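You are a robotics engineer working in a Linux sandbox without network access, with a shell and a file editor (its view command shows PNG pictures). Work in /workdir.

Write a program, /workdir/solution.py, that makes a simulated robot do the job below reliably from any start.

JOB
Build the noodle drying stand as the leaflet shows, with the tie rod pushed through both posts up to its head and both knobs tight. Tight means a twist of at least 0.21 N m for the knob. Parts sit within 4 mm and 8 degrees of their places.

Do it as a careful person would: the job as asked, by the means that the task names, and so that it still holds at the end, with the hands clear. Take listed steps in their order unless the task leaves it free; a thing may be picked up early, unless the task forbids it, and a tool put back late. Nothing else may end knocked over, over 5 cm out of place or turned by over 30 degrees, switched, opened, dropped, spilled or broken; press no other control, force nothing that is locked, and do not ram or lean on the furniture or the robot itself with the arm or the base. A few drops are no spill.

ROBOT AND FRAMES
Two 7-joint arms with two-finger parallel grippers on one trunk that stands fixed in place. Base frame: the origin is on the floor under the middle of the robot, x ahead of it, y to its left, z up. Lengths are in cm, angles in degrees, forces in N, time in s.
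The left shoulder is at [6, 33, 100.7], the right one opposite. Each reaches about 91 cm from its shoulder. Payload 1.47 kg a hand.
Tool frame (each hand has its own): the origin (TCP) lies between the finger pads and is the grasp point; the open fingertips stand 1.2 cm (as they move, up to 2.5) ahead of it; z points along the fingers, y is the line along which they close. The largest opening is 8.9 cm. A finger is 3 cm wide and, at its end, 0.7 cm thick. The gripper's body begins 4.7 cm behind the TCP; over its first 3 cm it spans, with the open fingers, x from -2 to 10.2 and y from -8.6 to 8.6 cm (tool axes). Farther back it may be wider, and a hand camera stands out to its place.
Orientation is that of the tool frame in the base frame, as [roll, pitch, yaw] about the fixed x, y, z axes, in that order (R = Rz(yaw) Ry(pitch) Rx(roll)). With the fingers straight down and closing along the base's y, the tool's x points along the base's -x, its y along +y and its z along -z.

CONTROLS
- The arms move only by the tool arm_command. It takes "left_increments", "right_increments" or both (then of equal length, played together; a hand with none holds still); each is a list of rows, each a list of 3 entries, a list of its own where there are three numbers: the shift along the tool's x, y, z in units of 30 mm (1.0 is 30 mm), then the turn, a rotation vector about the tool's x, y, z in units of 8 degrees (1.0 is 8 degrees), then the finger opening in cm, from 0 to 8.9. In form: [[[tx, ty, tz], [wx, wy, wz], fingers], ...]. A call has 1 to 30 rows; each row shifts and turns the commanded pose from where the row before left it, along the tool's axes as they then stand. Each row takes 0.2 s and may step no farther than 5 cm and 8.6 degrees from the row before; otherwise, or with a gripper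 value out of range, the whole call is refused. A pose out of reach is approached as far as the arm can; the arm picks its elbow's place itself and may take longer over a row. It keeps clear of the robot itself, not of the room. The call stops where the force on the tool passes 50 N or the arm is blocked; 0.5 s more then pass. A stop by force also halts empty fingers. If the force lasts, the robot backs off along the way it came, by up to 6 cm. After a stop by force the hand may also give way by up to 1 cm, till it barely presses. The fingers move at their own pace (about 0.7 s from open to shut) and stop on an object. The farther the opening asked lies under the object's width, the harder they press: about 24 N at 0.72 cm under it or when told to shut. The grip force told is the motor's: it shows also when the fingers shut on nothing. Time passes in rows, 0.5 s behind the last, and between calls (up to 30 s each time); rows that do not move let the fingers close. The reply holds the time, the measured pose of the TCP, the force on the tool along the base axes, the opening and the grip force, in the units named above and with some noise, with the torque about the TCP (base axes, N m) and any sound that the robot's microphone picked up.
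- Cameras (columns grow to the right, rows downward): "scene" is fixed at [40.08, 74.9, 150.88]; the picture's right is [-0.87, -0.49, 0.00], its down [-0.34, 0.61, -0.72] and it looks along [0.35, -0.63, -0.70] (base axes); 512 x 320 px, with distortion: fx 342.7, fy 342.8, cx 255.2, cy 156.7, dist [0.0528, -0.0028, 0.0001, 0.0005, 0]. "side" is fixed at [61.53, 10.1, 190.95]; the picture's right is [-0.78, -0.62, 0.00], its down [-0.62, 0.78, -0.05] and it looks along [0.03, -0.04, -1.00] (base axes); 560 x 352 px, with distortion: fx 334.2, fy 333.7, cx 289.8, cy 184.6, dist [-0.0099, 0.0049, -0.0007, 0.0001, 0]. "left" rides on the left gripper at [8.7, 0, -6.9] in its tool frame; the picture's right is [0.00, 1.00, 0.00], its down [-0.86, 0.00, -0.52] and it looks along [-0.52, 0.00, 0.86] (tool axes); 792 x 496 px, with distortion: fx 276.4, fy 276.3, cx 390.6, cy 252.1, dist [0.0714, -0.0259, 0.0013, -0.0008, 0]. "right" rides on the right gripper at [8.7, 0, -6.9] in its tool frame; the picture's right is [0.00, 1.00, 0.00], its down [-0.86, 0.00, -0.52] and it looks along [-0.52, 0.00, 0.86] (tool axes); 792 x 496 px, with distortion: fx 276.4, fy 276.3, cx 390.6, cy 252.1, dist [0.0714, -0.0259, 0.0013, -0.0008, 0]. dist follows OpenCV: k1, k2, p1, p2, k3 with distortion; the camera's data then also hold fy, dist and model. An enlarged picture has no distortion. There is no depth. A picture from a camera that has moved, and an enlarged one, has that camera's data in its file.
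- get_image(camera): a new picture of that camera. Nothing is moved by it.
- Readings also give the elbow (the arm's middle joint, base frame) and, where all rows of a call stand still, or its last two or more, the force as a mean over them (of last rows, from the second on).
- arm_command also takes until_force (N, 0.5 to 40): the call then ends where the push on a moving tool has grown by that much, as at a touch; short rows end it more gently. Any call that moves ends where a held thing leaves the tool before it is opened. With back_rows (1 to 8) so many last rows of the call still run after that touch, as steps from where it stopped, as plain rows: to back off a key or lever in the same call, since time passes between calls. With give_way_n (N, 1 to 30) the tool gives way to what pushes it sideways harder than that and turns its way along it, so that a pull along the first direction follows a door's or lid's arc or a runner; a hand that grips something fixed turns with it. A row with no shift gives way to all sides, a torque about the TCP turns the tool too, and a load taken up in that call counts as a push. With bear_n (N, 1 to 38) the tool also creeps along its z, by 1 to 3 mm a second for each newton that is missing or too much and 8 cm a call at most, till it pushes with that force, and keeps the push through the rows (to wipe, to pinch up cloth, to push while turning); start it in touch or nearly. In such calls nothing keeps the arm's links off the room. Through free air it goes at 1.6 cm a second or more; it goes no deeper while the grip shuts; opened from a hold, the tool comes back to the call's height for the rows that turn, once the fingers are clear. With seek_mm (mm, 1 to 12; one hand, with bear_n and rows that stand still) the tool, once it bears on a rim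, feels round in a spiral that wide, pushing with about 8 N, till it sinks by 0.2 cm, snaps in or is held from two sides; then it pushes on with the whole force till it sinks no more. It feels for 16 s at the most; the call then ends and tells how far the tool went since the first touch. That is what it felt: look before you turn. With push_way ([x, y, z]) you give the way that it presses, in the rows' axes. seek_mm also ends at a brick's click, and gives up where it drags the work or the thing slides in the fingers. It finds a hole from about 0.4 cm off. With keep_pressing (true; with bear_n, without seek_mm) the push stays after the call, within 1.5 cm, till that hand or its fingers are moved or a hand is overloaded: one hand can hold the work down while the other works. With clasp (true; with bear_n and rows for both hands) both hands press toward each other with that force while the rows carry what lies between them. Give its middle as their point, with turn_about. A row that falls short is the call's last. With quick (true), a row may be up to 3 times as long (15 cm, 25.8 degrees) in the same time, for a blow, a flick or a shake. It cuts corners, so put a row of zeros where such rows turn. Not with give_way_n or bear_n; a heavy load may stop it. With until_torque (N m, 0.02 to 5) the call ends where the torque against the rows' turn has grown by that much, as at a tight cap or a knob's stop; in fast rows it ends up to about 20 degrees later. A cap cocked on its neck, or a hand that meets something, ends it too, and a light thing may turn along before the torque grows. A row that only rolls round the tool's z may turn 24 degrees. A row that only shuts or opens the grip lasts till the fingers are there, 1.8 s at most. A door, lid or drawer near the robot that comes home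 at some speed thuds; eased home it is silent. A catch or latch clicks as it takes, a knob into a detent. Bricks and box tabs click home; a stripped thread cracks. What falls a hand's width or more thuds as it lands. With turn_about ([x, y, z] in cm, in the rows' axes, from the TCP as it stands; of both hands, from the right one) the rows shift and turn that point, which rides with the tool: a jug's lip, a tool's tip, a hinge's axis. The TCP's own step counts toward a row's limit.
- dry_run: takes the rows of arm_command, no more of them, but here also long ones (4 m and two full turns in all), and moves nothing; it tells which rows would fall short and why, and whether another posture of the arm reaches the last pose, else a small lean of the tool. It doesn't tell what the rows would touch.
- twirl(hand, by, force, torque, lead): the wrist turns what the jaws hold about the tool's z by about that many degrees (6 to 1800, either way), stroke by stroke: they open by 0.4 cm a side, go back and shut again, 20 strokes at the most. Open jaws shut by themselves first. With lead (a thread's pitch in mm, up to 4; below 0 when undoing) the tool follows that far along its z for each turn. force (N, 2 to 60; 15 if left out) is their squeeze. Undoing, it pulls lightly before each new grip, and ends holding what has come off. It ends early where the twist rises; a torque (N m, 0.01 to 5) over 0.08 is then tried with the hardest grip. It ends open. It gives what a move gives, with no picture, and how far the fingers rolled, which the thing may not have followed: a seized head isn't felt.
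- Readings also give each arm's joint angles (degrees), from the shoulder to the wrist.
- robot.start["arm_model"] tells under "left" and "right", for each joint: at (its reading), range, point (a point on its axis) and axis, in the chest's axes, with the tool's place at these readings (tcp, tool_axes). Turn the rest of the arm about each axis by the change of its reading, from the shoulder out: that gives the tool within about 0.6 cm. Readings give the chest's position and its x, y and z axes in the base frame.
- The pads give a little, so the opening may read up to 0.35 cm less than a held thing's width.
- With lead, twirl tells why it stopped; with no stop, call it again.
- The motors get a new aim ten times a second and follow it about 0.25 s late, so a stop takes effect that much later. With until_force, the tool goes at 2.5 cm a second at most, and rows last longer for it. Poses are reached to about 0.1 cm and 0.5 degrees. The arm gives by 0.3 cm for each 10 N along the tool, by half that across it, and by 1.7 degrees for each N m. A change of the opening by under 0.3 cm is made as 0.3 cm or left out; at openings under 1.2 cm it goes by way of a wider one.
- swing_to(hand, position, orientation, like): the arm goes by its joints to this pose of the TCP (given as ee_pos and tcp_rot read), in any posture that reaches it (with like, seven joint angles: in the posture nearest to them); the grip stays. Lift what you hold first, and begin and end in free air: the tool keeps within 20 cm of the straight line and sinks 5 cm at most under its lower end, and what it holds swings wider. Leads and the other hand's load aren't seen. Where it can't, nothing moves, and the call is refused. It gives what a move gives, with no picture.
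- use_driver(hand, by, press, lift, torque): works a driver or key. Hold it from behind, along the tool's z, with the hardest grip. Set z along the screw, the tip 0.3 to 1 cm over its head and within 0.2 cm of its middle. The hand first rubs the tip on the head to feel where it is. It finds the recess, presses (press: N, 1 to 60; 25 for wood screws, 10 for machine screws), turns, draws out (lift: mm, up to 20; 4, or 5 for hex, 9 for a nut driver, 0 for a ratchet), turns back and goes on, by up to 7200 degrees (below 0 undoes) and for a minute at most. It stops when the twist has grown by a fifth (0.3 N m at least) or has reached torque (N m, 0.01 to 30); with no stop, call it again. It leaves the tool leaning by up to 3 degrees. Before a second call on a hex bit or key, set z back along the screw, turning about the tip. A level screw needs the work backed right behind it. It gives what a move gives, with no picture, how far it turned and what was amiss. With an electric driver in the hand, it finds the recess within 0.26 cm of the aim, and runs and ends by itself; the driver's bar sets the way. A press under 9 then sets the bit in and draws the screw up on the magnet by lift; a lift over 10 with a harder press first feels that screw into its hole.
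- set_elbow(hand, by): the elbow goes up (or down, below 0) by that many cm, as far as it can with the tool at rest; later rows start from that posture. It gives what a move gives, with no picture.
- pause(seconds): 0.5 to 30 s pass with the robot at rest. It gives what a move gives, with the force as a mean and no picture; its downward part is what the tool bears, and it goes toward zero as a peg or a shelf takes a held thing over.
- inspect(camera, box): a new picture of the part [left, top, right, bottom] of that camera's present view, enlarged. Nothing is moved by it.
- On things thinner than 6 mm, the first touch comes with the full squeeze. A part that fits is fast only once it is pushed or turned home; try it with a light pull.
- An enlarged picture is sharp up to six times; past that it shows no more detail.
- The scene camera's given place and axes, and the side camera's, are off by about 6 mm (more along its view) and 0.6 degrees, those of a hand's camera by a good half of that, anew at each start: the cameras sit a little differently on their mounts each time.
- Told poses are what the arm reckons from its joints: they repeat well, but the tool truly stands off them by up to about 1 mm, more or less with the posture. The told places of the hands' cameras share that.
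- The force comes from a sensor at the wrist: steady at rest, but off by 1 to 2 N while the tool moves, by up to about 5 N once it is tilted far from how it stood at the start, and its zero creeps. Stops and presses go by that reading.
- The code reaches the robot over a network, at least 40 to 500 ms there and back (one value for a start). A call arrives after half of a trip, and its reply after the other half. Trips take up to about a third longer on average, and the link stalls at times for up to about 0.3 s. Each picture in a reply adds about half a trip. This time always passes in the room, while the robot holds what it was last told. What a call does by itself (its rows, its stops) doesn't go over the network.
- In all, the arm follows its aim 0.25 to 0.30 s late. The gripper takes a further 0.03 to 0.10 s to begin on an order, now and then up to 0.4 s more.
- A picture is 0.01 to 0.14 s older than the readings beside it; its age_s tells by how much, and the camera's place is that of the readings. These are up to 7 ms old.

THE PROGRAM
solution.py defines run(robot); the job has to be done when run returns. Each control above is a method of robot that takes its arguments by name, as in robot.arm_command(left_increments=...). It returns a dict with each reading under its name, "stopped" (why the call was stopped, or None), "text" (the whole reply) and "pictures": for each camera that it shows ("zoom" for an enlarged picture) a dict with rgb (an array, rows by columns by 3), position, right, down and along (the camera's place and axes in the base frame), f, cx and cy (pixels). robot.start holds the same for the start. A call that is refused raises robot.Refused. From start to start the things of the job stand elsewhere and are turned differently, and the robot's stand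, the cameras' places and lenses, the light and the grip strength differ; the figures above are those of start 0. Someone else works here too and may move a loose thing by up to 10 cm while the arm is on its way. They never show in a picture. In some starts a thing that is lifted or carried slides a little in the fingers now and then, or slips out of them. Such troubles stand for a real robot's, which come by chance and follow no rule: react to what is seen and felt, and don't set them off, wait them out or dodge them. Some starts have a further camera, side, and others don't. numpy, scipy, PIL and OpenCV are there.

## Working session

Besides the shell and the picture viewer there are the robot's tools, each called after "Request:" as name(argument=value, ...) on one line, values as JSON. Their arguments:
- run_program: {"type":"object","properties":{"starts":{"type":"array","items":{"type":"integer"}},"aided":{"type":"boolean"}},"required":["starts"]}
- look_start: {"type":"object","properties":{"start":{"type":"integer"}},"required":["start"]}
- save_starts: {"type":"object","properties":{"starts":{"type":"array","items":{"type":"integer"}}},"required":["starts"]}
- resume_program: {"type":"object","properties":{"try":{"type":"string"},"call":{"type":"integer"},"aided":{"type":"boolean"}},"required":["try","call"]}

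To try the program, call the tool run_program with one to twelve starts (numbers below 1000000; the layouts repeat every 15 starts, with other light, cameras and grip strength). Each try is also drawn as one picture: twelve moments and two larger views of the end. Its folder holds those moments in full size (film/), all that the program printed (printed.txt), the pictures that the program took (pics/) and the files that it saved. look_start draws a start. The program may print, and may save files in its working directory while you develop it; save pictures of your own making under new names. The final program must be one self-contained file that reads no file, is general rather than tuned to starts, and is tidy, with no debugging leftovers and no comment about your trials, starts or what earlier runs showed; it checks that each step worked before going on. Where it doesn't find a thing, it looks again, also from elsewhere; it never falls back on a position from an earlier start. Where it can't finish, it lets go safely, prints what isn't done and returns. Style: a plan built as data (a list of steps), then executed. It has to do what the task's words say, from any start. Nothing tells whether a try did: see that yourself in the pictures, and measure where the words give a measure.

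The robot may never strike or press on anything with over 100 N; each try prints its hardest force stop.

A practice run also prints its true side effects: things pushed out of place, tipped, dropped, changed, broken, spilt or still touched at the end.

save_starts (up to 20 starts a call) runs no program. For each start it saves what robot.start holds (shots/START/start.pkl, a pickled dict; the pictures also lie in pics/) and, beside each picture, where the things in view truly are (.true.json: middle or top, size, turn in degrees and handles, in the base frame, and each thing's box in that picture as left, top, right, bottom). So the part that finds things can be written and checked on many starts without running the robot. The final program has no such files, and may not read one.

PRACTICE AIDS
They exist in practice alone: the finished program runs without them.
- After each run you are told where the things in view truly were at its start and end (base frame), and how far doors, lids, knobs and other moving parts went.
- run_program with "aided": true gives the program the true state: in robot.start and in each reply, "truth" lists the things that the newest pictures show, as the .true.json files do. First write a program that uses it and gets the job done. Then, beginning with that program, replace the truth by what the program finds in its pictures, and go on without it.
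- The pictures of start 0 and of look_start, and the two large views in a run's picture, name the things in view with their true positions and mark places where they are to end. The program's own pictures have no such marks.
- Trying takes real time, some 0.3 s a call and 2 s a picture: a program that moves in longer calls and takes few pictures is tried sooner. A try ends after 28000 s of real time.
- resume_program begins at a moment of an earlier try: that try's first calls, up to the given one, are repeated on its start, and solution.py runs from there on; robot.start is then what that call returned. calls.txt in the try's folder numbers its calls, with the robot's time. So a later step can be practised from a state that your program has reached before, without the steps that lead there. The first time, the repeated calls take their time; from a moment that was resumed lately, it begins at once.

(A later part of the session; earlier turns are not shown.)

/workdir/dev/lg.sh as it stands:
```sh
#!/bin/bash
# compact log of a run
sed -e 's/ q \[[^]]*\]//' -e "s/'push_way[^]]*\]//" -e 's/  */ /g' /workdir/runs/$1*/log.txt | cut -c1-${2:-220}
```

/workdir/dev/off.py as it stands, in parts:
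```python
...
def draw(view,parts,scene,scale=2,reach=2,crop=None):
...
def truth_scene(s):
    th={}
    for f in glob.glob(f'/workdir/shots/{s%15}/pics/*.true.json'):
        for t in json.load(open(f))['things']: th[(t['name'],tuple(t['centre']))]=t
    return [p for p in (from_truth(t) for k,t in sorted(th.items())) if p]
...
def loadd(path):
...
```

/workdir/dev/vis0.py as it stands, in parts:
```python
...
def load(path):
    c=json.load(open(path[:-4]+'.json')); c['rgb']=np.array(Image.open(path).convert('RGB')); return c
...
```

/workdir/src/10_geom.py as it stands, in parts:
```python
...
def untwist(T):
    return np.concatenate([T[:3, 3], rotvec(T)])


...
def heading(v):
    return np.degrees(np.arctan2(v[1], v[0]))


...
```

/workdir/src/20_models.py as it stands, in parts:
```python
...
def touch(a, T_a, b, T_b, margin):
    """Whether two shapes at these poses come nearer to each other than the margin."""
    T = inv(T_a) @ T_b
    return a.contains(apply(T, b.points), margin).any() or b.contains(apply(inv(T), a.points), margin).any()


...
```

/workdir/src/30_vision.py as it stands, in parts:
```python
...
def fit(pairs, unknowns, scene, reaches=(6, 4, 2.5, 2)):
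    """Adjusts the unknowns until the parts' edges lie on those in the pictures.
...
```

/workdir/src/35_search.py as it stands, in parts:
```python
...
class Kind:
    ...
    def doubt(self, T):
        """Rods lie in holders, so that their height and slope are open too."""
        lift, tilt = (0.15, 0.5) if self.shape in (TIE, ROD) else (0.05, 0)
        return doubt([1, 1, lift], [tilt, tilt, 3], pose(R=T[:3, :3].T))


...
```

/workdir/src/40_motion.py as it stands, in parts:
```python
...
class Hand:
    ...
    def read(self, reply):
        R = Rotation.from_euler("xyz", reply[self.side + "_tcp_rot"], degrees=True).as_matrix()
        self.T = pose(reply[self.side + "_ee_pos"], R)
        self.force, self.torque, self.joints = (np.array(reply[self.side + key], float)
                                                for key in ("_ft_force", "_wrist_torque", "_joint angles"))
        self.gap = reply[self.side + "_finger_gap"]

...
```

Request:
run_program(starts=[1,2,4,5], aided=true)

```text
start 1: the program ran to its end; ended at 559 s after 277 calls; force stops 0; side effects: none; picture: runs/032_start1/film.png
truly, at the start (base frame, cm): base board middle [70.9, -0.9, 75.7], turned -88.0 degrees; post middle [73.4, -21.2, 75.1], turned -88.0 degrees; notched bar middle [71.2, -32.0, 75.0], turned -93.0 degrees; post middle [71.0, -27.2, 75.1], turned -89.0 degrees; notched bar middle [65.4, -38.7, 75.0], turned -87.0 degrees; tie rod middle [70.2, -47.3, 75.8], turned -101.0 degrees; drying rod middle [69.6, 47.3, 75.8], turned -88.0 degrees; drying rod middle [69.8, 43.2, 75.8], turned -88.0 degrees; drying rod middle [69.9, 39.0, 75.8], turned -88.0 degrees; drying rod middle [70.1, 34.7, 75.8], turned -88.0 degrees; drying rod middle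 [70.2, 30.6, 75.8], turned -88.0 degrees; drying rod middle [70.4, 26.3, 75.8], turned -88.0 degrees; flour pan middle [86.7, 11.2, 75.1], turned -87.0 degrees; knob middle [58.2, 6.5, 75.1], turned -77.0 degrees; knob middle [58.9, -2.9, 75.1], turned -103.0 degrees; rod holder middle [70.0, 36.9, 74.9], turned -88.0 degrees
truly, at the end (base frame, cm): base board middle [70.9, -0.9, 75.7], turned -88.0 degrees; post middle [70.4, 12.2, 86.1], turned -88.0 degrees; notched bar middle [70.4, 12.1, 94.9], turned -88.0 degrees; post middle [71.4, -13.4, 86.1], turned -88.0 degrees; notched bar middle [66.2, -30.2, 75.0], turned 102.0 degrees; tie rod middle [71.0, -1.0, 84.4], turned 2.0 degrees; drying rod middle [69.6, 47.3, 75.8], turned -88.0 degrees; drying rod middle [69.8, 43.2, 75.8], turned -88.0 degrees; drying rod middle [69.9, 39.0, 75.8], turned -88.0 degrees; drying rod middle [70.1, 34.7, 75.8], turned -88.0 degrees; drying rod middle [70.2, 30.6, 75.8], turned -88.0 degrees; drying rod middle [70.4, 26.3, 75.8], turned -88.0 degrees; flour pan middle [71.0, -0.8, 78.0], turned -88.0 degrees; knob middle [58.2, 6.5, 75.1], turned -77.0 degrees; knob middle [58.9, -2.9, 75.1], turned -103.0 degrees
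right bar: the bar slipped out of the fingers
   at call 208
right bar: the bar is not seen where it should be
   at call 228
right bar: the bar is not seen where it should be
   at call 246
right bar: no loose bar is in sight
   at call 259
right bar: the bar is not seen where it should be
   at call 274
Not done: right bar, left knob on its stud, left knob tight, right knob on its stud, right knob tight, posts upright, drying rod at -3.6 cm, drying rod at +9.6 cm, drying rod at -6.6 cm, drying rod at +6.6 cm, drying rod at -9.6 cm, drying rod at +3.6 cm, hands clear
end at call 277 t 559 cpu 64

start 2: the program ran to its end; ended at 1385 s after 623 calls; force stops 0; side effects: none; picture: runs/032_start2/film.png
truly, at the start (base frame, cm): base board middle [70.9, -1.1, 75.7], turned -87.0 degrees; post middle [70.3, -21.5, 75.1], turned -86.0 degrees; notched bar middle [77.2, -31.6, 75.0], turned -91.0 degrees; post middle [69.7, -26.8, 75.1], turned -89.0 degrees; notched bar middle [77.1, -37.4, 75.0], turned -91.0 degrees; tie rod middle [74.5, -45.1, 75.8], turned -103.0 degrees; drying rod middle [73.5, 41.2, 75.8], turned -89.0 degrees; drying rod middle [73.6, 37.1, 75.8], turned -89.0 degrees; drying rod middle [73.7, 32.9, 75.8], turned -89.0 degrees; drying rod middle [73.8, 28.6, 75.8], turned -89.0 degrees; drying rod middle [73.9, 24.5, 75.8], turned -89.0 degrees; drying rod middle [74.0, 20.2, 75.8], turned -89.0 degrees; flour pan middle [86.8, 5.6, 75.1], turned -95.0 degrees; knob middle [57.7, 2.9, 75.1], turned -92.0 degrees; knob middle [58.6, -6.1, 75.1], turned -119.0 degrees
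truly, at the end (base frame, cm): base board middle [70.9, -1.1, 75.7], turned -87.0 degrees; post middle [70.2, 11.9, 86.1], turned -86.0 degrees; notched bar middle [70.2, 11.9, 94.9], turned -88.0 degrees; post middle [71.6, -14.0, 86.1], turned -87.0 degrees; notched bar middle [71.6, -14.0, 94.9], turned -87.0 degrees; tie rod middle [71.0, -1.7, 84.3], turned 3.0 degrees; drying rod middle [74.5, -0.8, 95.5], turned -177.0 degrees; drying rod middle [61.3, -1.5, 95.5], turned -177.0 degrees; drying rod middle [77.5, -0.7, 95.5], turned -177.0 degrees; drying rod middle [64.3, -1.4, 95.5], turned -177.0 degrees; drying rod middle [80.4, -0.5, 95.5], turned -177.0 degrees; drying rod middle [67.3, -1.2, 95.5], turned -177.0 degrees; flour pan middle [71.1, -1.1, 78.0], turned -87.0 degrees; knob middle [70.2, 11.9, 97.0], turned -31.0 degrees; knob middle [71.6, -14.0, 97.0], turned -88.0 degrees
right post: the post is not seen where it should be
   at call 84
drying rod at +3.6 cm: the rod is off its place by [ 0.12 -0.33 -0.05] cm
   at call 585
The stand is built.
end at call 623 t 1385 cpu 105

start 4: the program ran to its end; ended at 245 s after 134 calls; force stops 0; side effects: none; picture: runs/032_start4/film.png
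truly, at the start (base frame, cm): base board middle [70.7, 1.3, 75.7], turned -90.0 degrees; post middle [66.0, -17.5, 75.1], turned -90.0 degrees; notched bar middle [70.8, -31.5, 75.0], turned -90.0 degrees; post middle [73.5, -25.7, 75.1], turned -100.0 degrees; notched bar middle [68.6, -38.6, 75.0], turned -106.0 degrees; tie rod middle [76.8, -46.5, 75.8], turned -89.0 degrees; drying rod middle [74.6, 46.7, 75.8], turned -86.0 degrees; drying rod middle [74.9, 42.6, 75.8], turned -86.0 degrees; drying rod middle [75.2, 38.4, 75.8], turned -86.0 degrees; drying rod middle [75.6, 34.1, 75.8], turned -86.0 degrees; drying rod middle [75.9, 30.0, 75.8], turned -86.0 degrees; drying rod middle [76.2, 25.8, 75.8], turned -86.0 degrees; flour pan middle [85.8, -5.2, 75.1], turned -90.0 degrees; knob middle [56.8, 2.8, 75.1], turned -72.0 degrees; knob middle [57.0, 8.7, 75.1], turned -98.0 degrees
truly, at the end (base frame, cm): base board middle [70.7, 1.3, 75.7], turned -90.0 degrees; post middle [66.0, -17.5, 75.1], turned -90.0 degrees; notched bar middle [70.8, -31.5, 75.0], turned -90.0 degrees; post middle [70.8, 14.3, 86.1], turned -90.0 degrees; notched bar middle [68.6, -38.6, 75.0], turned -106.0 degrees; tie rod middle [76.8, -46.5, 75.8], turned -89.0 degrees; drying rod middle [74.6, 46.7, 75.8], turned -86.0 degrees; drying rod middle [74.9, 42.6, 75.8], turned -86.0 degrees; drying rod middle [75.2, 38.4, 75.8], turned -86.0 degrees; drying rod middle [75.6, 34.1, 75.8], turned -86.0 degrees; drying rod middle [75.9, 30.0, 75.8], turned -86.0 degrees; drying rod middle [76.2, 25.8, 75.8], turned -86.0 degrees; flour pan middle [70.8, 1.3, 78.0], turned -91.0 degrees; knob middle [56.8, 2.8, 75.1], turned -72.0 degrees; knob middle [57.0, 8.7, 75.1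], turned -98.0 degrees
left post: no grasp of the post is clear
   at call 50
right post: the post is not seen where it should be
   at call 90
right post: no grasp of the post is clear
   at call 104
right post: no grasp of the post is clear
   at call 114
right post: no grasp of the post is clear
   at call 124
right post: no grasp of the post is clear
   at call 134
Not done: right post, tie rod through the right post, tie rod up to its head, left bar, right bar, left knob on its stud, left knob tight, right knob on its stud, right knob tight, posts upright, drying rod at -3.6 cm, drying rod at +9.6 cm, drying rod at -6.6 cm, drying rod at +6.6 cm, drying rod at -9.6 cm, drying rod at +3.6 cm, hands clear
end at call 134 t 245 cpu 39

start 5: the program ran to its end; ended at 1110 s after 524 calls; force stops 0; side effects: none; picture: runs/032_start5/film.png
truly, at the start (base frame, cm): base board middle [70.6, 2.5, 75.7], turned -87.0 degrees; post middle [68.7, -17.3, 75.1], turned -90.0 degrees; notched bar middle [65.6, -32.1, 75.0], turned -91.0 degrees; post middle [73.2, -24.7, 75.1], turned -93.0 degrees; notched bar middle [76.2, -38.8, 75.0], turned -86.0 degrees; tie rod middle [72.2, -45.8, 75.8], turned -83.0 degrees; drying rod middle [71.4, 45.9, 75.8], turned -74.0 degrees; drying rod middle [72.5, 41.9, 75.8], turned -74.0 degrees; drying rod middle [73.6, 37.9, 75.8], turned -74.0 degrees; drying rod middle [74.8, 33.8, 75.8], turned -74.0 degrees; drying rod middle [75.9, 29.8, 75.8], turned -74.0 degrees; drying rod middle [77.1, 25.7, 75.8], turned -74.0 degrees; flour pan middle [88.8, -7.4, 75.1], turned -90.0 degrees; knob middle [56.9, 10.1, 75.1], turned -77.0 degrees; knob middle [56.1, 0.9, 75.1], turned -110.0 degrees
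truly, at the end (base frame, cm): base board middle [70.6, 2.5, 75.7], turned -87.0 degrees; post middle [70.1, 15.5, 86.1], turned -88.0 degrees; notched bar middle [70.1, 15.5, 94.9], turned -88.0 degrees; post middle [71.2, -10.5, 86.1], turned -87.0 degrees; notched bar middle [71.2, -10.4, 94.9], turned -87.0 degrees; tie rod middle [70.7, 1.9, 84.3], turned 2.0 degrees; drying rod middle [71.4, 45.9, 75.8], turned -74.0 degrees; drying rod middle [72.5, 41.9, 75.8], turned -74.0 degrees; drying rod middle [73.6, 37.9, 75.8], turned -74.0 degrees; drying rod middle [74.8, 33.8, 75.8], turned -74.0 degrees; drying rod middle [75.9, 29.8, 75.8], turned -74.0 degrees; drying rod middle [77.1, 25.7, 75.8], turned -74.0 degrees; flour pan middle [70.7, 2.5, 78.0], turned -87.0 degrees; knob middle [70.1, 15.5, 97.0], turned -24.0 degrees; knob middle [71.2, -10.4, 97.0], turned -80.0 degrees
left post: the post is not seen where it should be
   at call 61
drying rod at -3.6 cm: no grasp of the rod is clear
   at call 484
drying rod at -3.6 cm: no grasp of the rod is clear
   at call 494
drying rod at -3.6 cm: no grasp of the rod is clear
   at call 504
drying rod at -3.6 cm: no grasp of the rod is clear
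   at call 514
drying rod at -3.6 cm: no grasp of the rod is clear
   at call 524
Not done: drying rod at -3.6 cm, drying rod at +9.6 cm, drying rod at -6.6 cm, drying rod at +6.6 cm, drying rod at -9.6 cm, drying rod at +3.6 cm, hands clear
end at call 524 t 1109 cpu 69
```

```bash
cd /workdir && dev/lg.sh 032_start1 210 | awk '/===== right bar/{p=1} p' | grep -v 'stock rod\|stock knob\|swing' | head -90
```

```text
===== right bar from call 196 t 386
 #198 393s arm_c l [48.02 -2.87 96.43] f [ 0.4 0.8 -0.1] tq [-0.02 -0.03 -0.17] gap 0.0 3 
 #200 397s arm_c r [ 64.79 -46.64 85.36] f [ 0.1 -0.4 -0.1] tq [0.06 0.01 0.03] gap 3.43 6 
* measure bar 0.82 296 [ 0.03 -0.04 -0.09 0. 0. -0.13] | est-true [ 0.02 0.07 -0.03] notched bar yaw -87.0 tilt 0
 #202 400s arm_c r [ 64.13 -38.77 80.92] f [ 0.1 -0.3 -0.1] tq [0.06 0.01 0.01] gap 3.43 3 
* measure bar 0.80 622 [ 0. -0.01 0.03 0. 0. 0.05] | est-true [ 0.02 0.06 -0. ] notched bar yaw -87.0 tilt 0
 #204 402s arm_c r [ 64.41 -38.58 79.64] f [ 0.2 -0.4 -0.2] tq [0.08 0.02 0.05] gap 3.43 1 
 #205 404s arm_c r [ 64.34 -38.57 77.17] f [ 0. -0.2 -0.2] tq [ 0.06 -0.02 0.01] gap 3.43 6 {'until_force': 5} 
 #206 405s arm_c r [ 64.33 -38.56 77.15] f [-0.1 -0.3 -0.2] tq [ 0.05 -0.03 0.01] gap 2.4 1 
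 #207 407s arm_c r [ 64.32 -38.49 81.24] f [-0.1 -0.6 -0.6] tq [0.08 0. 0.04] gap 2.4 3 
 #208 408s arm_c r [ 66.98 -29.18 90.41] f [ 0.3 -0.4 -0.7] tq [ 0.06 -0.03 0.03] gap 0.0 8 ['stopped in row 4 (right hand): the held thing left the tool; the commanded pose is now the measured one']
!!!!! trouble at call 208 the bar slipped out of the fingers | play:633 < go:641 < move:780 < fit_bar:1236 < carry_out:1589
 #210 415s arm_c r [ 64.26 -38.46 79.89] f [ 0.3 -0.2 -0.5] tq [ 0.06 -0.01 0.01] gap 0.0 7 
 #211 419s arm_c r [ 62. -38.48 85.49] f [ 0.2 -0.2 -0.4] tq [ 0.05 -0.01 0.01] gap 0.0 13 {'until_force': 8} 
 #212 421s arm_c r [ 61.94 -38.5 108.06] f [ 0.2 -0.2 -0.5] tq [ 0.06 -0.02 0. ] gap 0.0 6 
* board 0.92 537 [ 0.08 -0.08 0.05 -0. -0. 0.02]
* stock bar 0.06 91 | est-true [-0.95 -8.87 2.74] notched bar yaw 102.0 tilt 180
* loose [('knob', [58.3, 6.6, 74.0]), ('knob', [58.9, -2.9, 74.1]), ('rod', [70.4, 26.3, 75.8]), ('rod', [69.8, 43.2, 75.8]), ('rod', [70.1, 34.7, 75.8]), ('rod', [70.2, 30.6, 75.8]), ('rod', [69.9, 39.1, 75.8]
===== right bar from call 223 t 437
 #225 447s arm_c l [48.16 -2.95 96.47] f [ 0.5 0.9 -0.3] tq [-0.02 -0.04 -0.19] gap 0.0 3 
 #227 452s arm_c r [ 66.71 -38.04 85.3 ] f [ 0.3 -0.6 -0.1] tq [0.1 0.03 0.04] gap 3.48 6 
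* measure bar 0.54 193 [-0.03 -0.08 -0.09 0. 0. -0.08] | est-true [-0.03 0.03 0.06] notched bar yaw 102.0 tilt 180
!!!!! trouble at call 228 the bar is not seen where it should be | measure:934 < pick:1016 < fit_bar:1231 < carry_out:1589
 #230 460s arm_c r [ 66.73 -38. 108.04] f [ 0.3 -0.2 -0.5] tq [ 0.07 -0.02 0.01] gap 3.48 6 
* board 0.92 541 [-0.03 0.04 0.01 0. -0. -0.01]
* stock bar 0.51 836 | est-true [-0.03 0.13 0.14] notched bar yaw 102.0 tilt 180
* loose [('knob', [58.3, 6.6, 74.0]), ('knob', [58.9, -2.9, 74.1]), ('rod', [70.4, 26.4, 75.8]), ('rod', [69.7, 43.3, 75.9]), ('rod', [70.1, 34.8, 75.9]), ('rod', [70.2, 30.6, 75.9]), ('rod', [69.9, 39.1, 75.9]
===== right bar from call 241 t 478
 #243 488s arm_c l [48.13 -3.01 96.5 ] f [ 0.5 0.4 -0.4] tq [-0.03 -0.05 -0.14] gap 0.0 3 
 #245 492s arm_c r [ 66.72 -38.07 85.36] f [ 0.1 -0.3 -0.4] tq [ 0.08 -0.03 0. ] gap 3.48 6 
* measure bar 0.52 184 [-0.03 -0.12 -0.07 0. 0. 0.02] | est-true [-0.04 0.01 0.05] notched bar yaw 102.0 tilt 180
!!!!! trouble at call 246 the bar is not seen where it should be | measure:934 < pick:1016 < fit_bar:1231 < carry_out:1589
 #248 500s arm_c r [ 66.75 -37.95 108.01] f [ 0.1 -0.3 -0.3] tq [ 0.08 -0.03 0.01] gap 3.48 6 
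* board 0.90 542 [ 0.02 -0.01 0.01 0. 0. -0.01]
* stock bar 0.50 814 | est-true [-0.02 0.12 0.15] notched bar yaw 102.0 tilt 180
* loose [('knob', [58.2, 6.6, 74.0]), ('knob', [58.9, -2.9, 74.1]), ('rod', [70.4, 26.4, 75.8]), ('rod', [69.8, 43.3, 75.8]), ('rod', [70.1, 34.7, 75.9]), ('rod', [70.2, 30.6, 75.9]), ('rod', [69.9, 39.1, 75.9]
===== right bar from call 259 t 517
!!!!! trouble at call 259 no loose bar is in sight | choose:981 < fit_bar:1225 < carry_out:1589
* board 0.92 550 [-0.01 0. -0. 0. 0. 0.01]
* loose [('knob', [58.3, 6.6, 74.0]), ('knob', [58.9, -2.9, 74.1]), ('rod', [70.4, 26.4, 75.8]), ('rod', [69.7, 43.3, 75.9]), ('rod', [70.1, 34.8, 75.9]), ('rod', [70.2, 30.6, 75.9]), ('rod', [69.9, 39.1, 75.8]
===== right bar from call 269 t 534
 #271 544s arm_c l [48.15 -2.96 96.46] f [ 0.7 0.6 -0.6] tq [-0.03 -0.07 -0.17] gap 0.0 3 
 #273 548s arm_c r [ 66.78 -38.08 85.3 ] f [ 0.6 -0.3 0. ] tq [0.07 0.05 0. ] gap 3.48 6 
* measure bar 0.50 178 [-0.01 -0.1 -0.06 -0. 0. -0.01] | est-true [-0.01 0.02 0.06] notched bar yaw 102.0 tilt 180
!!!!! trouble at call 274 the bar is not seen where it should be | measure:934 < pick:1016 < fit_bar:1231 < carry_out:1589
 #276 557s arm_c r [ 66.72 -37.98 108.02] f [ 0.2 -0.3 -0.2] tq [0.05 0.01 0.02] gap 3.48 6 
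```

```bash
cd /workdir && dev/lg.sh 032_start2 210 | awk '/===== right post/{p=1} p' | grep -v 'stock rod\|stock knob\|swing' | head -24; echo ......; dev/lg.sh 032_start2 210 | awk '/===== drying rod at \+3.6/{p=1} p' | grep -v 'stock rod\|stock knob\|swing' | head -70
```

```text
===== right post from call 77 t 167
 #79 174s arm_c l [65.68 -1.46 84.46] f [-0.4 0.5 -1. ] tq [-0.16 -0.1 0. ] gap 1.48 6 
 #81 179s arm_c r [ 70.98 -34.66 84.8 ] f [-0.2 0.3 0.3] tq [-0.05 -0.03 -0.01] gap 3.31 6 
* measure post 0.90 233 [ 0.1 -0.04 -0.02 0.07 0. 0. ] | est-true [-0.11 0.04 -0.02] post yaw -89.0 tilt 90
 #83 181s arm_c r [ 70.94 -26.82 80.86] f [-0.2 0.2 0.5] tq [-0.03 -0.03 -0.01] gap 3.31 3 
* measure post 0.48 230 [ 0.02 0.01 -0. 0. 0. 0. ] | est-true [-2.71 -5.85 -0.04] post yaw -91.0 tilt 90
!!!!! trouble at call 84 the post is not seen where it should be | measure:934 < pick:1018 < stand_post:1210 < carry_out:1589
 #85 184s arm_c l [ 65.7 -1.43 108.05] f [-0.3 0.7 -0.9] tq [-0.17 -0.1 -0.02] gap 1.48 6 
 #87 190s arm_c r [ 64.95 -27.33 108.05] f [-0.1 0.3 0.9] tq [-0.04 -0.01 -0.01] gap 3.31 7 
* board 0.89 597 [0.01 0.03 0.04 0. 0. 0.13]
* stock post 0.06 65 | est-true [-2.77 -5.15 -0.02] post yaw -91.0 tilt 90
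* stock tie rod 0.84 682 | est-true [0.03 0.1 0.12] tie rod yaw -103.0 tilt 90
* stock bar 0.89 1559 | est-true [-0.13 0.14 0.05] notched bar yaw -91.0 tilt 0
* stock bar 0.88 1549 | est-true [-0.12 0.12 0.03] notched bar yaw -91.0 tilt 0
* loose [('tie rod', [61.3, -41.9, 76.0]), ('bar', [77.0, -37.3, 74.1]), ('bar', [77.1, -31.5, 74.0]), ('knob', [57.7, 2.9, 74.1]), ('knob', [58.6, -6.0, 74.1]), ('rod', [73.4, 41.3, 75.8]), ('rod', [73.7, 28.7
===== right post from call 98 t 209
 #100 219s arm_c l [65.79 -1.5 84.52] f [-0.2 1. -1.4] tq [-0.25 -0.12 -0.04] gap 1.48 6 
 #102 225s arm_c r [ 73.47 -28.9 84.98] f [-0.3 0.3 0.5] tq [-0.04 -0.05 0. ] gap 3.31 7 
* measure post 0.90 235 [ 0.11 0.02 -0.03 0.16 0. 0. ] | est-true [-0.07 0.07 -0.04] post yaw -91.0 tilt 90
 #104 228s arm_c r [ 73.45 -20.82 80.8 ] f [-0.4 0.4 0.3] tq [-0.05 -0.05 -0.01] gap 3.31 3 
* measure post 0.91 430 [-0.05 -0.03 0.02 -0.03 -0. 0. ] | est-true [-0.05 0.04 0.01] post yaw -91.0 tilt 90
 #106 230s arm_c r [ 73.56 -20.87 79.45] f [-0.5 0.2 0.4] tq [-0.03 -0.08 0. ] gap 3.31 1 
 #107 233s arm_c r [ 73.59 -20.87 76.76] f [-0.1 0.1 0.6] tq [-0.01 -0.03 0. ] gap 3.31 6 {'until_force': 5} 
 #108 234s arm_c r [ 73.59 -20.87 76.77] f [-0.3 0.1 2.3] tq [-0.03 0.23 0.03] gap 2.21 1 
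......
===== drying rod at +3.6 cm from call 565 t 1277
 #566 1280s arm_c l [ 60.95 -0.4 107.95] f [ 0.7 0.8 -1.7] tq [-0.28 0.04 -0.09] gap 1.84 2 
 #568 1285s arm_c l [72.31 49.3 85.96] f [-0.5 -0.3 -0.6] tq [ 0.02 -0.13 0. ] gap 1.84 6 
* measure rod 1.00 157 [-0.01 -0.27 0.03 0.17 0.1 0. ] | est-true [-0.16 -0. 0.02] drying rod yaw -89.0 tilt 90
 #570 1287s arm_c l [72.45 40.88 81.8 ] f [-0.5 -0.2 -0.7] tq [ 0.02 -0.14 0. ] gap 1.84 3 
* measure rod 1.00 343 [ 0.01 -0. -0.01 -0.05 -0.08 -0. ] | est-true [-0.17 -0.01 0.01] drying rod yaw -89.0 tilt 90
 #572 1289s arm_c l [72.52 40.96 80.26] f [-0.5 -0.1 -0.6] tq [ 0. -0.13 -0.01] gap 1.84 1 
 #573 1291s arm_c l [72.51 40.94 77.79] f [-0.9 -0.2 -0.9] tq [ 0.01 -0.18 0. ] gap 1.84 5 {'until_force': 5} 
 #574 1293s arm_c l [72.51 40.96 77.82] f [-0.8 -0.4 -0.5] tq [ 0.03 -0.17 0.02] gap 1.2 1 
 #575 1294s arm_c l [72.49 40.96 81.77] f [-0.5 -0.2 -0.9] tq [ 0.01 -0.13 0.01] gap 1.2 3 
 #576 1302s arm_c l [ 74.2 0.13 101.28] f [ 0.1 0.8 -1.4] tq [-0.22 -0.02 -0.05] gap 1.2 20 
 #577 1303s arm_c l [74.12 0.07 99.2 ] f [ 0. 0.1 -1.4] tq [-0.18 -0.03 -0.01] gap 1.2 1 
* board 0.92 447 [-0.04 0.02 0.04 0. -0. 0.09]
* measure bar 0.75 247 [ 0. 0.05 -0. -0.13 -0.16 0.03] | est-true [-0.05 0.23 -0.09] notched bar yaw -88.0 tilt 0
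* bar on board [ 0.03 13.11 16.97 -0.22 0.05 -0.33]
* measure bar 0.72 644 [-0.07 -0.01 0.03 0.08 -0.02 0.15] | est-true [-0.09 0.02 -0.04] notched bar yaw -87.0 tilt 0
* bar on board [ 0.01 -13.03 17.02 -0.08 0.25 0.08]
* measure rod 0.86 226 [ 0.09 -0.02 -0.26 0.07 -0.5 -0.02] | est-true [-0.09 0.42 0.03] drying rod yaw -177.0 tilt 90
* aim error [ 0.08 0.07 -0.19 -0.15 -0.52 -0.02]
 #580 1307s arm_c l [74.14 -0.11 99.22] f [ 0.4 0.9 -2.1] tq [-0.3 -0.03 -0.08] gap 1.2 1 
 #581 1309s arm_c l [74.08 -0.22 97.48] f [ 0.2 0.7 -1. ] tq [-0.37 -0.03 -0.06] gap 1.2 10 {'until_force': 2} ["stopped in row 10 (left hand): the force on the tool changed by as much as was asked; the command
* lowered to 0.01 [-0. 0.04 0.09 0.03 -0.17 0.12]
 #582 1311s arm_c l [74.09 -0.22 97.47] f [ 0.1 0.4 -1.5] tq [-0.21 -0.04 -0.04] gap 1.88 1 
 #583 1312s arm_c l [ 73.02 -0.2 102.31] f [ 0.6 0.5 -1.7] tq [-0.23 0. -0.08] gap 1.88 3 
* board 0.89 370 [ 0.02 -0.02 0.02 0. -0. -0.04]
* measure rod 0.97 409 [-0. 0.06 0.25 -0.03 0.32 0. ] | est-true [-0.02 0.08 -0.06] drying rod yaw -177.0 tilt 90
* rod lies [ 0.12 -0.33 -0.05 0.07 -0.12 0.01]
!!!!! trouble at call 585 the rod is off its place by [ 0.12 -0.33 -0.05] cm | confirm:1124 < lay_rod:1546 < carry_out:1589
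 #586 1316s arm_c l [ 72.99 -0.19 108. ] f [-0.1 0.5 -2. ] tq [-0.27 -0.06 -0.01] gap 1.88 2 
 #588 1320s arm_c r [ 53.11 -26.84 108.12] f [ 0.7 0.4 -0.7] tq [ 0.02 -0.1 0.01] gap 4.12 2 
* board 0.91 473 [ 0.02 0. 0.03 0. -0. 0.1 ]
* loose [('rod', [74.6, -1.1, 95.4])]
===== drying rod at +3.6 cm from call 599 t 1341
 #601 1346s arm_c r [ 53.1 -26.92 103.36] f [ 0.9 0.2 -0.5] tq [ 0. -0.05 0.03] gap 4.12 2 
 #603 1351s arm_c l [ 66.49 -0.58 105.43] f [ 0.2 0.4 -2.2] tq [-0.29 -0.01 -0.05] gap 1.88 1 
* measure rod 1.00 146 [ 0.2 0.04 0.2 0.16 0.29 -0. ] | est-true [ 0.05 -0.11 -0.28] drying rod yaw -177.0 tilt 90
 #605 1353s arm_c l [ 74.57 -0.43 101.27] f [-0.1 0. -1.5] tq [-0.2 -0.03 -0.02] gap 1.88 3 
* measure rod 0.96 316 [-0.19 -0.04 -0.12 -0.03 0.15 -0. ] | est-true [-0.03 0.01 -0.09] drying rod yaw -177.0 tilt 90
 #607 1356s arm_c l [74.56 -0.27 99.83] f [ 0.3 0.3 -1.9] tq [-0.27 -0.01 -0.05] gap 1.88 1 
 #608 1359s arm_c l [74.55 -0.3 97.44] f [ 0.2 0.5 -1.9] tq [-0.27 -0.02 -0.05] gap 1.88 5 {'until_force': 5} 
 #609 1360s arm_c l [74.55 -0.29 97.48] f [ 0.3 0.4 -1.6] tq [-0.29 -0.01 -0.08] gap 1.15 1 
 #610 1362s arm_c l [ 74.56 -0.2 101.42] f [ 0.1 0.3 -2.4] tq [-0.28 -0.03 -0.03] gap 1.15 3 
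 #611 1363s arm_c l [ 73.92 0.03 101.49] f [ 0.1 0.3 -2.6] tq [-0.3 -0.07 -0.05] gap 1.15 2 
 #612 1364s arm_c l [73.87 0.09 99.24] f [ 0. 0.4 -2.4] tq [-0.28 -0.09 -0.03] gap 1.15 1 
* board 0.89 412 [-0.01 0.03 0.01 0. -0. -0.1 ]
* measure bar 0.75 227 [-0.07 -0.11 0.03 0.66 0.06 0.09] | est-true [-0.07 0.12 -0.01] notched bar yaw -88.0 tilt 0
* bar on board [-0.05 13. 17. 0.45 0.11 -0.25]
* measure bar 0.73 653 [ 0.06 0.02 -0.03 0.12 -0.28 0.06] | est-true [-0.01 0.06 -0.02] notched bar yaw -87.0 tilt 0
* bar on board [ 0.06 -13.01 16.98 0.05 -0.03 0.15]
* measure rod 0.91 230 [ 0.03 0.05 -0.06 -0.16 -0.33 0.06] | est-true [-0.01 0.07 -0.07] drying rod yaw -176.0 tilt 90
* aim error [ 0.04 0.02 -0.03 -0.27 -0.52 0.26]
 #615 1371s arm_c l [73.89 0.09 97.44] f [ 0.1 0.5 -1.1] tq [-0.32 -0.1 0. ] gap 1.15 10 {'until_force': 2} ["stopped in row 10 (left hand): the force on the tool changed by as much as was asked; the commanded 
* lowered to -0.04 [ 0.06 0.03 -0.05 -0.04 0.02 0.08]
 #616 1372s arm_c l [73.88 0.09 97.43] f [ 0.1 0.2 -1.8] tq [-0.24 -0.06 -0.04] gap 1.88 1 
 #617 1374s arm_c l [ 72.31 0.19 102.12] f [ 0. 0.2 -2.1] tq [-0.26 -0.09 -0.02] gap 1.88 3 
* board 0.85 453 [ 0.11 0. 0.11 0. -0. -0.22]
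* measure rod 0.97 390 [-0.2 -0.12 -0.17 -0.02 0.16 -0.91] | est-true [-0.09 0.25 0.15] drying rod yaw -177.0 tilt 90
* rod lies [-0.13 0.23 0.02 0.14 0.83 0.37]
===== hands clear from call 619 t 1374
 #620 1377s arm_c r [ 53.14 -26.83 108.05] f [ 1.2 0.6 -0.4] tq [-0.01 -0.05 0.02] gap 4.12 2 
 #622 1382s arm_c l [ 72.23 0.09 108.13] f [ 0.2 0.1 -1.7] tq [-0.24 -0.05 -0.05] gap 1.88 2 
```

```bash
cd /workdir && dev/lg.sh 032_start4 250 | awk '/===== left post/{p=1} p' | grep -v 'stock rod\|stock knob\|swing\|^ #' | head -44; echo ......; dev/lg.sh 032_start5 210 | awk '/===== left post/{p=1} p' | grep -v 'stock rod\|stock knob\|swing' | head -14
```

```text
===== left post from call 50 t 91
!!!!! trouble at call 50 no grasp of the post is clear | plan:998 < stand_post:1207 < carry_out:1589
* board 0.90 663 [ 0. 0.14 0.09 -0. -0. 0.05]
* stock post 0.60 642 | est-true [ 0.21 -0.1 -0.15] post yaw -90.0 tilt 90
* stock post 0.80 891 | est-true [0.16 0.25 0.06] post yaw -100.0 tilt 90
* stock tie rod 0.74 607 | est-true [ 0.37 -0.19 -0.39] tie rod yaw -89.0 tilt 90
* stock bar 0.75 1241 | est-true [0.31 0.23 0.05] notched bar yaw -106.0 tilt 0
* stock bar 0.74 1219 | est-true [ 0.25 0.03 -0.2 ] notched bar yaw -90.0 tilt 0
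* loose [('post', [62.6, -23.6, 75.2]), ('tie rod', [63.6, -47.0, 75.5]), ('bar', [68.9, -38.4, 74.0]), ('bar', [71.0, -31.5, 73.8]), ('rod', [75.9, 25.9, 75.9]), ('rod', [74.5, 42.7, 75.8]), ('rod', [74.8, 38.5, 75.8]), ('rod', [75.2, 34.3, 75.9]), 
===== left post from call 60 t 105
* measure post 0.84 115 [ 0.09 -0.36 -0.21 0.25 0. 0. ] | est-true [-0.12 -0.11 -0.02] post yaw -100.0 tilt 90
* measure post 0.89 209 [ 0.13 0.03 -0.03 -0.11 0. 0. ] | est-true [-0.14 -0.06 -0.16] post yaw -100.0 tilt 90
* board 0.86 330 [ 0.11 -0.4 0.08 -0. 0. -0.22]
* measure post 0.83 247 [ 0.13 -0.23 0.06 -0.47 -0.84 -0. ] | est-true [ 0.12 0.01 -0.08] post yaw -90.0 tilt 1
* aim error [-0.1 0.26 -0.02 -0.4 -0.94 0.39]
* lowered to -0.17 [-0.02 0.06 -0.17 -0.06 -0.22 -0.01]
* board 0.84 358 [ 0.02 0.07 -0.01 -0. -0. -0.02]
* measure post 0.81 265 [ 0.04 -0.06 0.01 -0.4 0.31 0.06] | est-true [ 0.06 -0.07 -0.05] post yaw -90.0 tilt 0
* post lies [ 0.02 0. -0.16 -0.46 0.09 0.05]
===== right post from call 85 t 156
* measure post 0.03 9 [-0. 0.43 -0. -2.89 -0. 0. ] | est-true [3.01 7.04 0.16] notched bar yaw -90.0 tilt 0
!!!!! trouble at call 90 the post is not seen where it should be | measure:934 < pick:1016 < stand_post:1210 < carry_out:1589
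* board 0.91 609 [-0.08 0.26 -0. -0. -0. 0.2 ]
* stock post 0.01 13 | est-true [2.82 4.96 0.16] notched bar yaw -90.0 tilt 0
* stock tie rod 0.81 667 | est-true [ 0.41 -0.15 -0.3 ] tie rod yaw -89.0 tilt 90
* stock bar 0.79 1357 | est-true [ 0.33 -0.03 -0.11] notched bar yaw -106.0 tilt 0
* stock bar 0.80 1334 | est-true [ 0.26 -0.07 -0.22] notched bar yaw -90.0 tilt 0
* loose [('tie rod', [63.6, -47.0, 75.5]), ('bar', [68.9, -38.6, 73.9]), ('bar', [71.1, -31.6, 73.8]), ('rod', [76.0, 25.9, 75.9]), ('rod', [74.6, 42.7, 75.8]), ('rod', [74.9, 38.5, 75.8]), ('rod', [75.3, 34.2, 75.9]), ('rod', [75.6, 30.1, 75.9]), ('
===== right post from call 104 t 193
!!!!! trouble at call 104 no grasp of the post is clear | plan:998 < stand_post:1207 < carry_out:1589
* board 0.91 613 [-0. -0.01 -0.02 -0. 0. -0.03]
* stock tie rod 0.82 674 | est-true [ 0.38 -0.05 -0.21] tie rod yaw -89.0 tilt 90
* stock bar 0.80 1373 | est-true [ 0.33 -0.07 -0.16] notched bar yaw -106.0 tilt 0
* stock bar 0.79 1321 | est-true [ 0.27 -0.02 -0.17] notched bar yaw -90.0 tilt 0
* stock post 0.79 818 | est-true [ 0.27 -0.06 -0.15] post yaw -90.0 tilt 90
* loose [('tie rod', [63.6, -46.9, 75.6]), ('bar', [68.9, -38.7, 73.8]), ('bar', [71.1, -31.5, 73.8]), ('rod', [76.0, 25.9, 75.8]), ('rod', [74.6, 42.8, 75.7]), ('rod', [75.0, 38.6, 75.7]), ('rod', [75.3, 34.3, 75.8]), ('rod', [75.6, 30.2, 75.8]), ('
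===== right post from call 114 t 212
!!!!! trouble at call 114 no grasp of the post is clear | plan:998 < stand_post:1207 < carry_out:1589
* board 0.92 622 [ 0.02 -0. -0. -0. 0. 0.03]
* stock tie rod 0.81 668 | est-true [ 0.43 -0.12 -0.24] tie rod yaw -89.0 tilt 90
* stock bar 0.77 1328 | est-true [ 0.37 -0.11 -0.17] notched bar yaw -106.0 tilt 0
* stock bar 0.77 1287 | est-true [ 0.29 -0.05 -0.17] notched bar yaw -90.0 tilt 0
* stock post 0.69 738 | est-true [ 0.29 -0.1 -0.14] post yaw -90.0 tilt 90
* loose [('tie rod', [63.6, -46.9, 75.6]), ('bar', [69.0, -38.7, 73.8]), ('bar', [71.1, -31.6, 73.8]), ('rod', [76.0, 25.9, 75.8]), ('rod', [74.6, 42.8, 75.7]), ('rod', [75.0, 38.6, 75.7]), ('rod', [75.3, 34.3, 75.8]), ('rod', [75.6, 30.2, 75.8]), ('
......
===== left post from call 54 t 107
 #56 113s arm_c l [67.56 29.61 82.11] f [ 0.5 -0.3 0.2] tq [0.09 0.07 0.06] gap 8.88 7 
 #58 119s arm_c r [ 69.93 -25.17 84.8 ] f [-0.1 0.2 -1. ] tq [-0.02 -0.01 0.01] gap 3.28 6 
* measure post 0.91 232 [ 0.03 -0.07 -0.05 0.04 0. 0. ] | est-true [-0.03 0.09 -0.04] post yaw -90.0 tilt 90
 #60 121s arm_c r [ 69.94 -17.23 80.75] f [ 0. 0.3 -0.6] tq [-0.03 0.01 0. ] gap 3.28 3 
* measure post 0.51 242 [-0.01 -0. 0. 0.01 -0. 0. ] | est-true [-4.53 7.48 -0.03] post yaw -93.0 tilt 90
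!!!!! trouble at call 61 the post is not seen where it should be | measure:934 < pick:1018 < stand_post:1210 < carry_out:1589
 #62 125s arm_c l [ 67.63 29.63 108. ] f [ 0.2 -0.4 -0.2] tq [0.03 0.05 0.11] gap 8.88 7 
 #64 131s arm_c r [ 64.11 -18.73 107.96] f [ 0.1 0.2 -0.4] tq [-0.03 0.02 0. ] gap 3.28 7 
* board 0.89 647 [-0.03 0.07 0.01 0. 0. 0.01]
* stock post 0.88 975 | est-true [-0.09 0.22 0.03] post yaw -93.0 tilt 90
* stock post 0.21 237 | est-true [-9.09 2.38 -0.08] post yaw -90.0 tilt 90
* stock tie rod 0.75 641 | est-true [ 0.04 0.17 -0.08] tie rod yaw -83.0 tilt 90
* stock bar 0.89 1434 | est-true [-0.01 0.15 -0.02] notched bar yaw -91.0 tilt 0
```

```bash
cd /workdir && ls shots | tr '\n' ' '; python3 - <<'EOF'
exec(open('dev/off.py').read())
def dist(a,b):
    for m in np.arange(0.1,6,0.1):
        if touch(a.shape,a.T,b.shape,b.T,m): return m
    return 9
for s in range(15):
    S=truth_scene(s); b=[p for p in S if p.name=='base board'][0]
    out=[]
    for p in S:
        if p.name in('post','notched bar','tie rod','knob','flour pan'):
            out.append('%s %.1f'%(p.name[:4],min(dist(p,q) for q in S if q is not p)))
    rods=[p for p in S if p.name=='drying rod']; r=min(rods,key=lambda p:p.T[1,3])
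    print(s,len(S),out,'rod',(r.T[:3,3]-b.T[:3,3])[:2].round(1),round(heading(r.T[:3,2])))
EOF
grep -n "cal " runs/032_start*/log.txt | cut -c1-330
```

```text
0 1 10 11 12 13 14 2 3 4 5 6 7 8 9 0 15 ['flou 2.8', 'knob 5.4', 'knob 2.3', 'notc 1.9', 'notc 1.9', 'post 1.9', 'post 1.9', 'tie  4.8'] rod [-0.5 21.2] -7
1 15 ['flou 3.6', 'knob 3.5', 'knob 3.2', 'notc 2.6', 'notc 1.8', 'post 1.8', 'post 3.3', 'tie  2.6'] rod [-0.5 27.2] 2
2 15 ['flou 2.4', 'knob 4.1', 'knob 3.6', 'notc 3.4', 'notc 2.2', 'post 2.2', 'post 2.5', 'tie  3.4'] rod [ 3.1 21.3] 1
3 15 ['flou 4.7', 'knob 5.3', 'knob 2.8', 'notc 2.2', 'notc 3.1', 'post 2.2', 'post 2.7', 'tie  3.1'] rod [-0.8 23.5] -17
4 15 ['flou 2.6', 'knob 3.0', 'knob 3.0', 'notc 1.7', 'notc 1.7', 'post 1.8', 'post 2.0', 'tie  2.5'] rod [ 5.5 24.5] 4
5 15 ['flou 3.9', 'knob 5.7', 'knob 4.4', 'notc 3.8', 'notc 3.8', 'post 2.3', 'post 4.5', 'tie  4.1'] rod [ 6.5 23.2] 16
6 15 ['flou 2.6', 'knob 4.4', 'knob 4.4', 'notc 3.1', 'notc 2.4', 'post 2.2', 'post 2.2', 'tie  3.7'] rod [ 6.7 23.5] 1
7 15 ['flou 3.8', 'knob 9.0', 'knob 3.0', 'notc 1.9', 'notc 1.9', 'post 2.8', 'post 2.8', 'tie  3.8'] rod [ 5.4 21.8] -4
8 15 ['flou 2.3', 'knob 3.6', 'knob 3.2', 'notc 2.2', 'notc 2.2', 'post 2.9', 'post 2.4', 'tie  9.0'] rod [ 3.2 21.1] 7
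9 15 ['flou 3.1', 'knob 5.8', 'knob 4.8', 'notc 2.7', 'notc 2.8', 'post 2.7', 'post 3.1', 'tie  2.8'] rod [ 0.3 25.3] -11
10 15 ['flou 2.1', 'knob 4.0', 'knob 3.6', 'notc 2.5', 'notc 2.5', 'post 2.4', 'post 2.5', 'tie  5.8'] rod [ 3.3 25.3] 6
11 15 ['flou 3.8', 'knob 4.1', 'knob 3.1', 'notc 2.5', 'notc 1.8', 'post 2.0', 'post 1.8', 'tie  3.3'] rod [ 6.9 22.9] 5
12 15 ['flou 2.7', 'knob 4.2', 'knob 3.2', 'notc 2.7', 'notc 2.7', 'post 3.6', 'post 3.4', 'tie  4.2'] rod [ 1.8 24.4] -9
13 15 ['flou 1.9', 'knob 3.9', 'knob 3.2', 'notc 1.8', 'notc 1.8', 'post 2.5', 'post 2.5', 'tie  2.4'] rod [ 8.7 21.9] 10
14 15 ['flou 2.1', 'knob 4.8', 'knob 2.9', 'notc 3.6', 'notc 3.0', 'post 2.6', 'post 2.6', 'tie  9.0'] rod [ 7.4 23.8] 9
runs/032_start1/log.txt:18:* cal 0.92 [(array([ 0.1 , -0.06, -0.05,  0.03,  0.1 ,  0.49]), np.float32(-0.09254253)), (array([-0.03, -0.17, -0.14, -0.06,  0.56,  0.48]), np.float32(-0.09822023))] [70.92 -0.84 76.91  0.    0.    2.09]
runs/032_start2/log.txt:18:* cal 0.94 [(array([-0.13,  0.09,  0.27, -0.27,  0.36, -0.04]), np.float32(-0.07920796)), (array([ 0.08, -0.19, -0.2 ,  0.08, -0.27,  0.29]), np.float32(-0.11456269))] [70.89 -0.99 76.88  0.    0.    3.09]
runs/032_start4/log.txt:18:* cal 0.91 [(array([-0.13, -0.07, -0.45,  0.07,  0.38, -0.5 ]), np.float32(-0.03454292)), (array([ 0.05,  0.15,  0.47, -0.19,  0.38, -0.38]), np.float32(0.075873256))] [70.71  1.32 76.87 -0.    0.    0.1 ]
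runs/032_start5/log.txt:18:* cal 0.93 [(array([-0.15,  0.25, -0.28, -0.13,  0.01,  0.07]), np.float32(-0.07921189)), (array([ 0.18, -0.1 ,  0.08, -0.06,  0.11, -0.05]), np.float32(-0.10203278))] [70.64  2.58 76.86  0.    0.    2.53]
```

```bash
cd /workdir && ls runs/032_start4/pics | head -20 | tr '\n' ' '; python3 - <<'EOF'
exec(open('dev/off.py').read())
f=sorted(glob.glob('runs/032_start4/dbg_*_post.pkl')); print(f)
V,S,p,t=loadd(f[0])
im=np.vstack([draw(v,S,S,scale=2,crop=(130,60,700,400)) for v in V[2:4]])
Image.fromarray(im).save('/tmp/a.jpg',quality=88)
EOF
```

```text
000_left.json 000_left.png 000_right.json 000_right.png 000_scene.json 000_scene.png 000_side.json 000_side.png 005_left.json 005_left.png 007_left.json 007_left.png 010_left.json 010_left.png 012_left.json 012_left.png 015_left.json 015_left.png 020_right.json 020_right.png ['runs/032_start4/dbg_060_post.pkl', 'runs/032_start4/dbg_065_post.pkl', 'runs/032_start4/dbg_067_post.pkl', 'runs/032_start4/dbg_075_post.pkl', 'runs/032_start4/dbg_081_post.pkl', 'runs/032_start4/dbg_090_post.pkl', 'runs/032_start4/dbg_104_post.pkl', 'runs/032_start4/dbg_114_post.pkl', 'runs/032_start4/dbg_124_post.pkl', 'runs/032_start4/dbg_134_post.pkl']
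```

View /tmp/a.jpg

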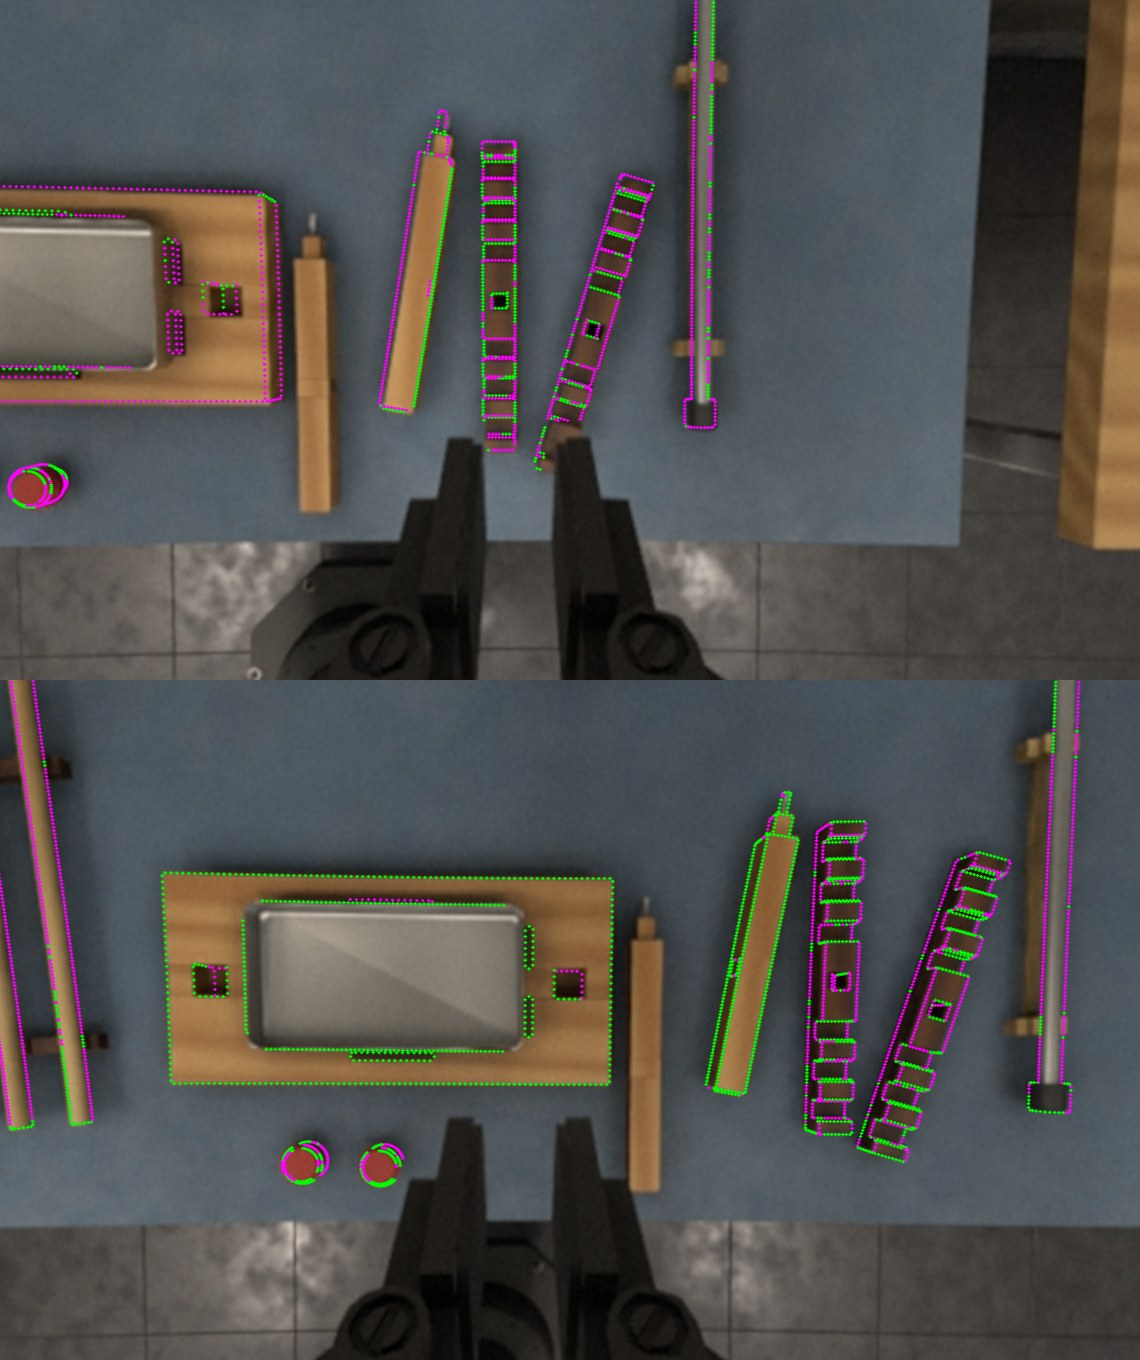

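```bash
cd /workdir && cat runs/032_start4/pics/020_right.json | head -c 900; echo; python3 - <<'EOF'
exec(open('dev/off.py').read())
import copy
for run,fs in (('032_start4',['060','104','114','124']),('032_start5',None),('032_start2',None)):
    files=[f'runs/{run}/dbg_{n}_bar.pkl' for n in fs] if fs else [f for f in sorted(glob.glob(f'runs/{run}/dbg_*_rod.pkl')) if len(pickle.load(open(f,'rb'))['views'])==4][:2]
    for f in files:
        V,S,p,t=loadd(f)
        s=int(run.split('start')[1]); tb=[q for q in truth_scene(s) if q.name=='base board'][0]
        print(f, S[0].T[:3,3], tb.T[:3,3])
        for v in V:
            v.T=np.eye(4)
            sh,c=fit([(v,S[0])],{v:doubt(0.01,0.5)},S,(6,4,2.5,2))
            print('  ',v.side,v.told[:3,3],'age',v.pic.get('age_s'),'%.2f'%sh,c,untwist(v.T)[3:])
EOF
```

```text
{"position": [67.45, -32.91, 118.21], "right": [0.0007, -1.0, 0.0], "down": [-0.9983, -0.0007, 0.0575], "along": [-0.0575, -0.0, -0.9983], "f": 276.4, "cx": 390.6, "cy": 252.1, "fy": 276.3, "dist": [0.0714, -0.0259, 0.0013, -0.0008, 0], "model": "radial", "age_s": 0.128}
runs/032_start4/dbg_060_bar.pkl [70.686  1.486 76.85 ] [70.7   1.3  76.84]Traceback (most recent call last):
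  File "<stdin>", line 12, in <module>
AttributeError: 'View' object has no attribute 'pic'
```

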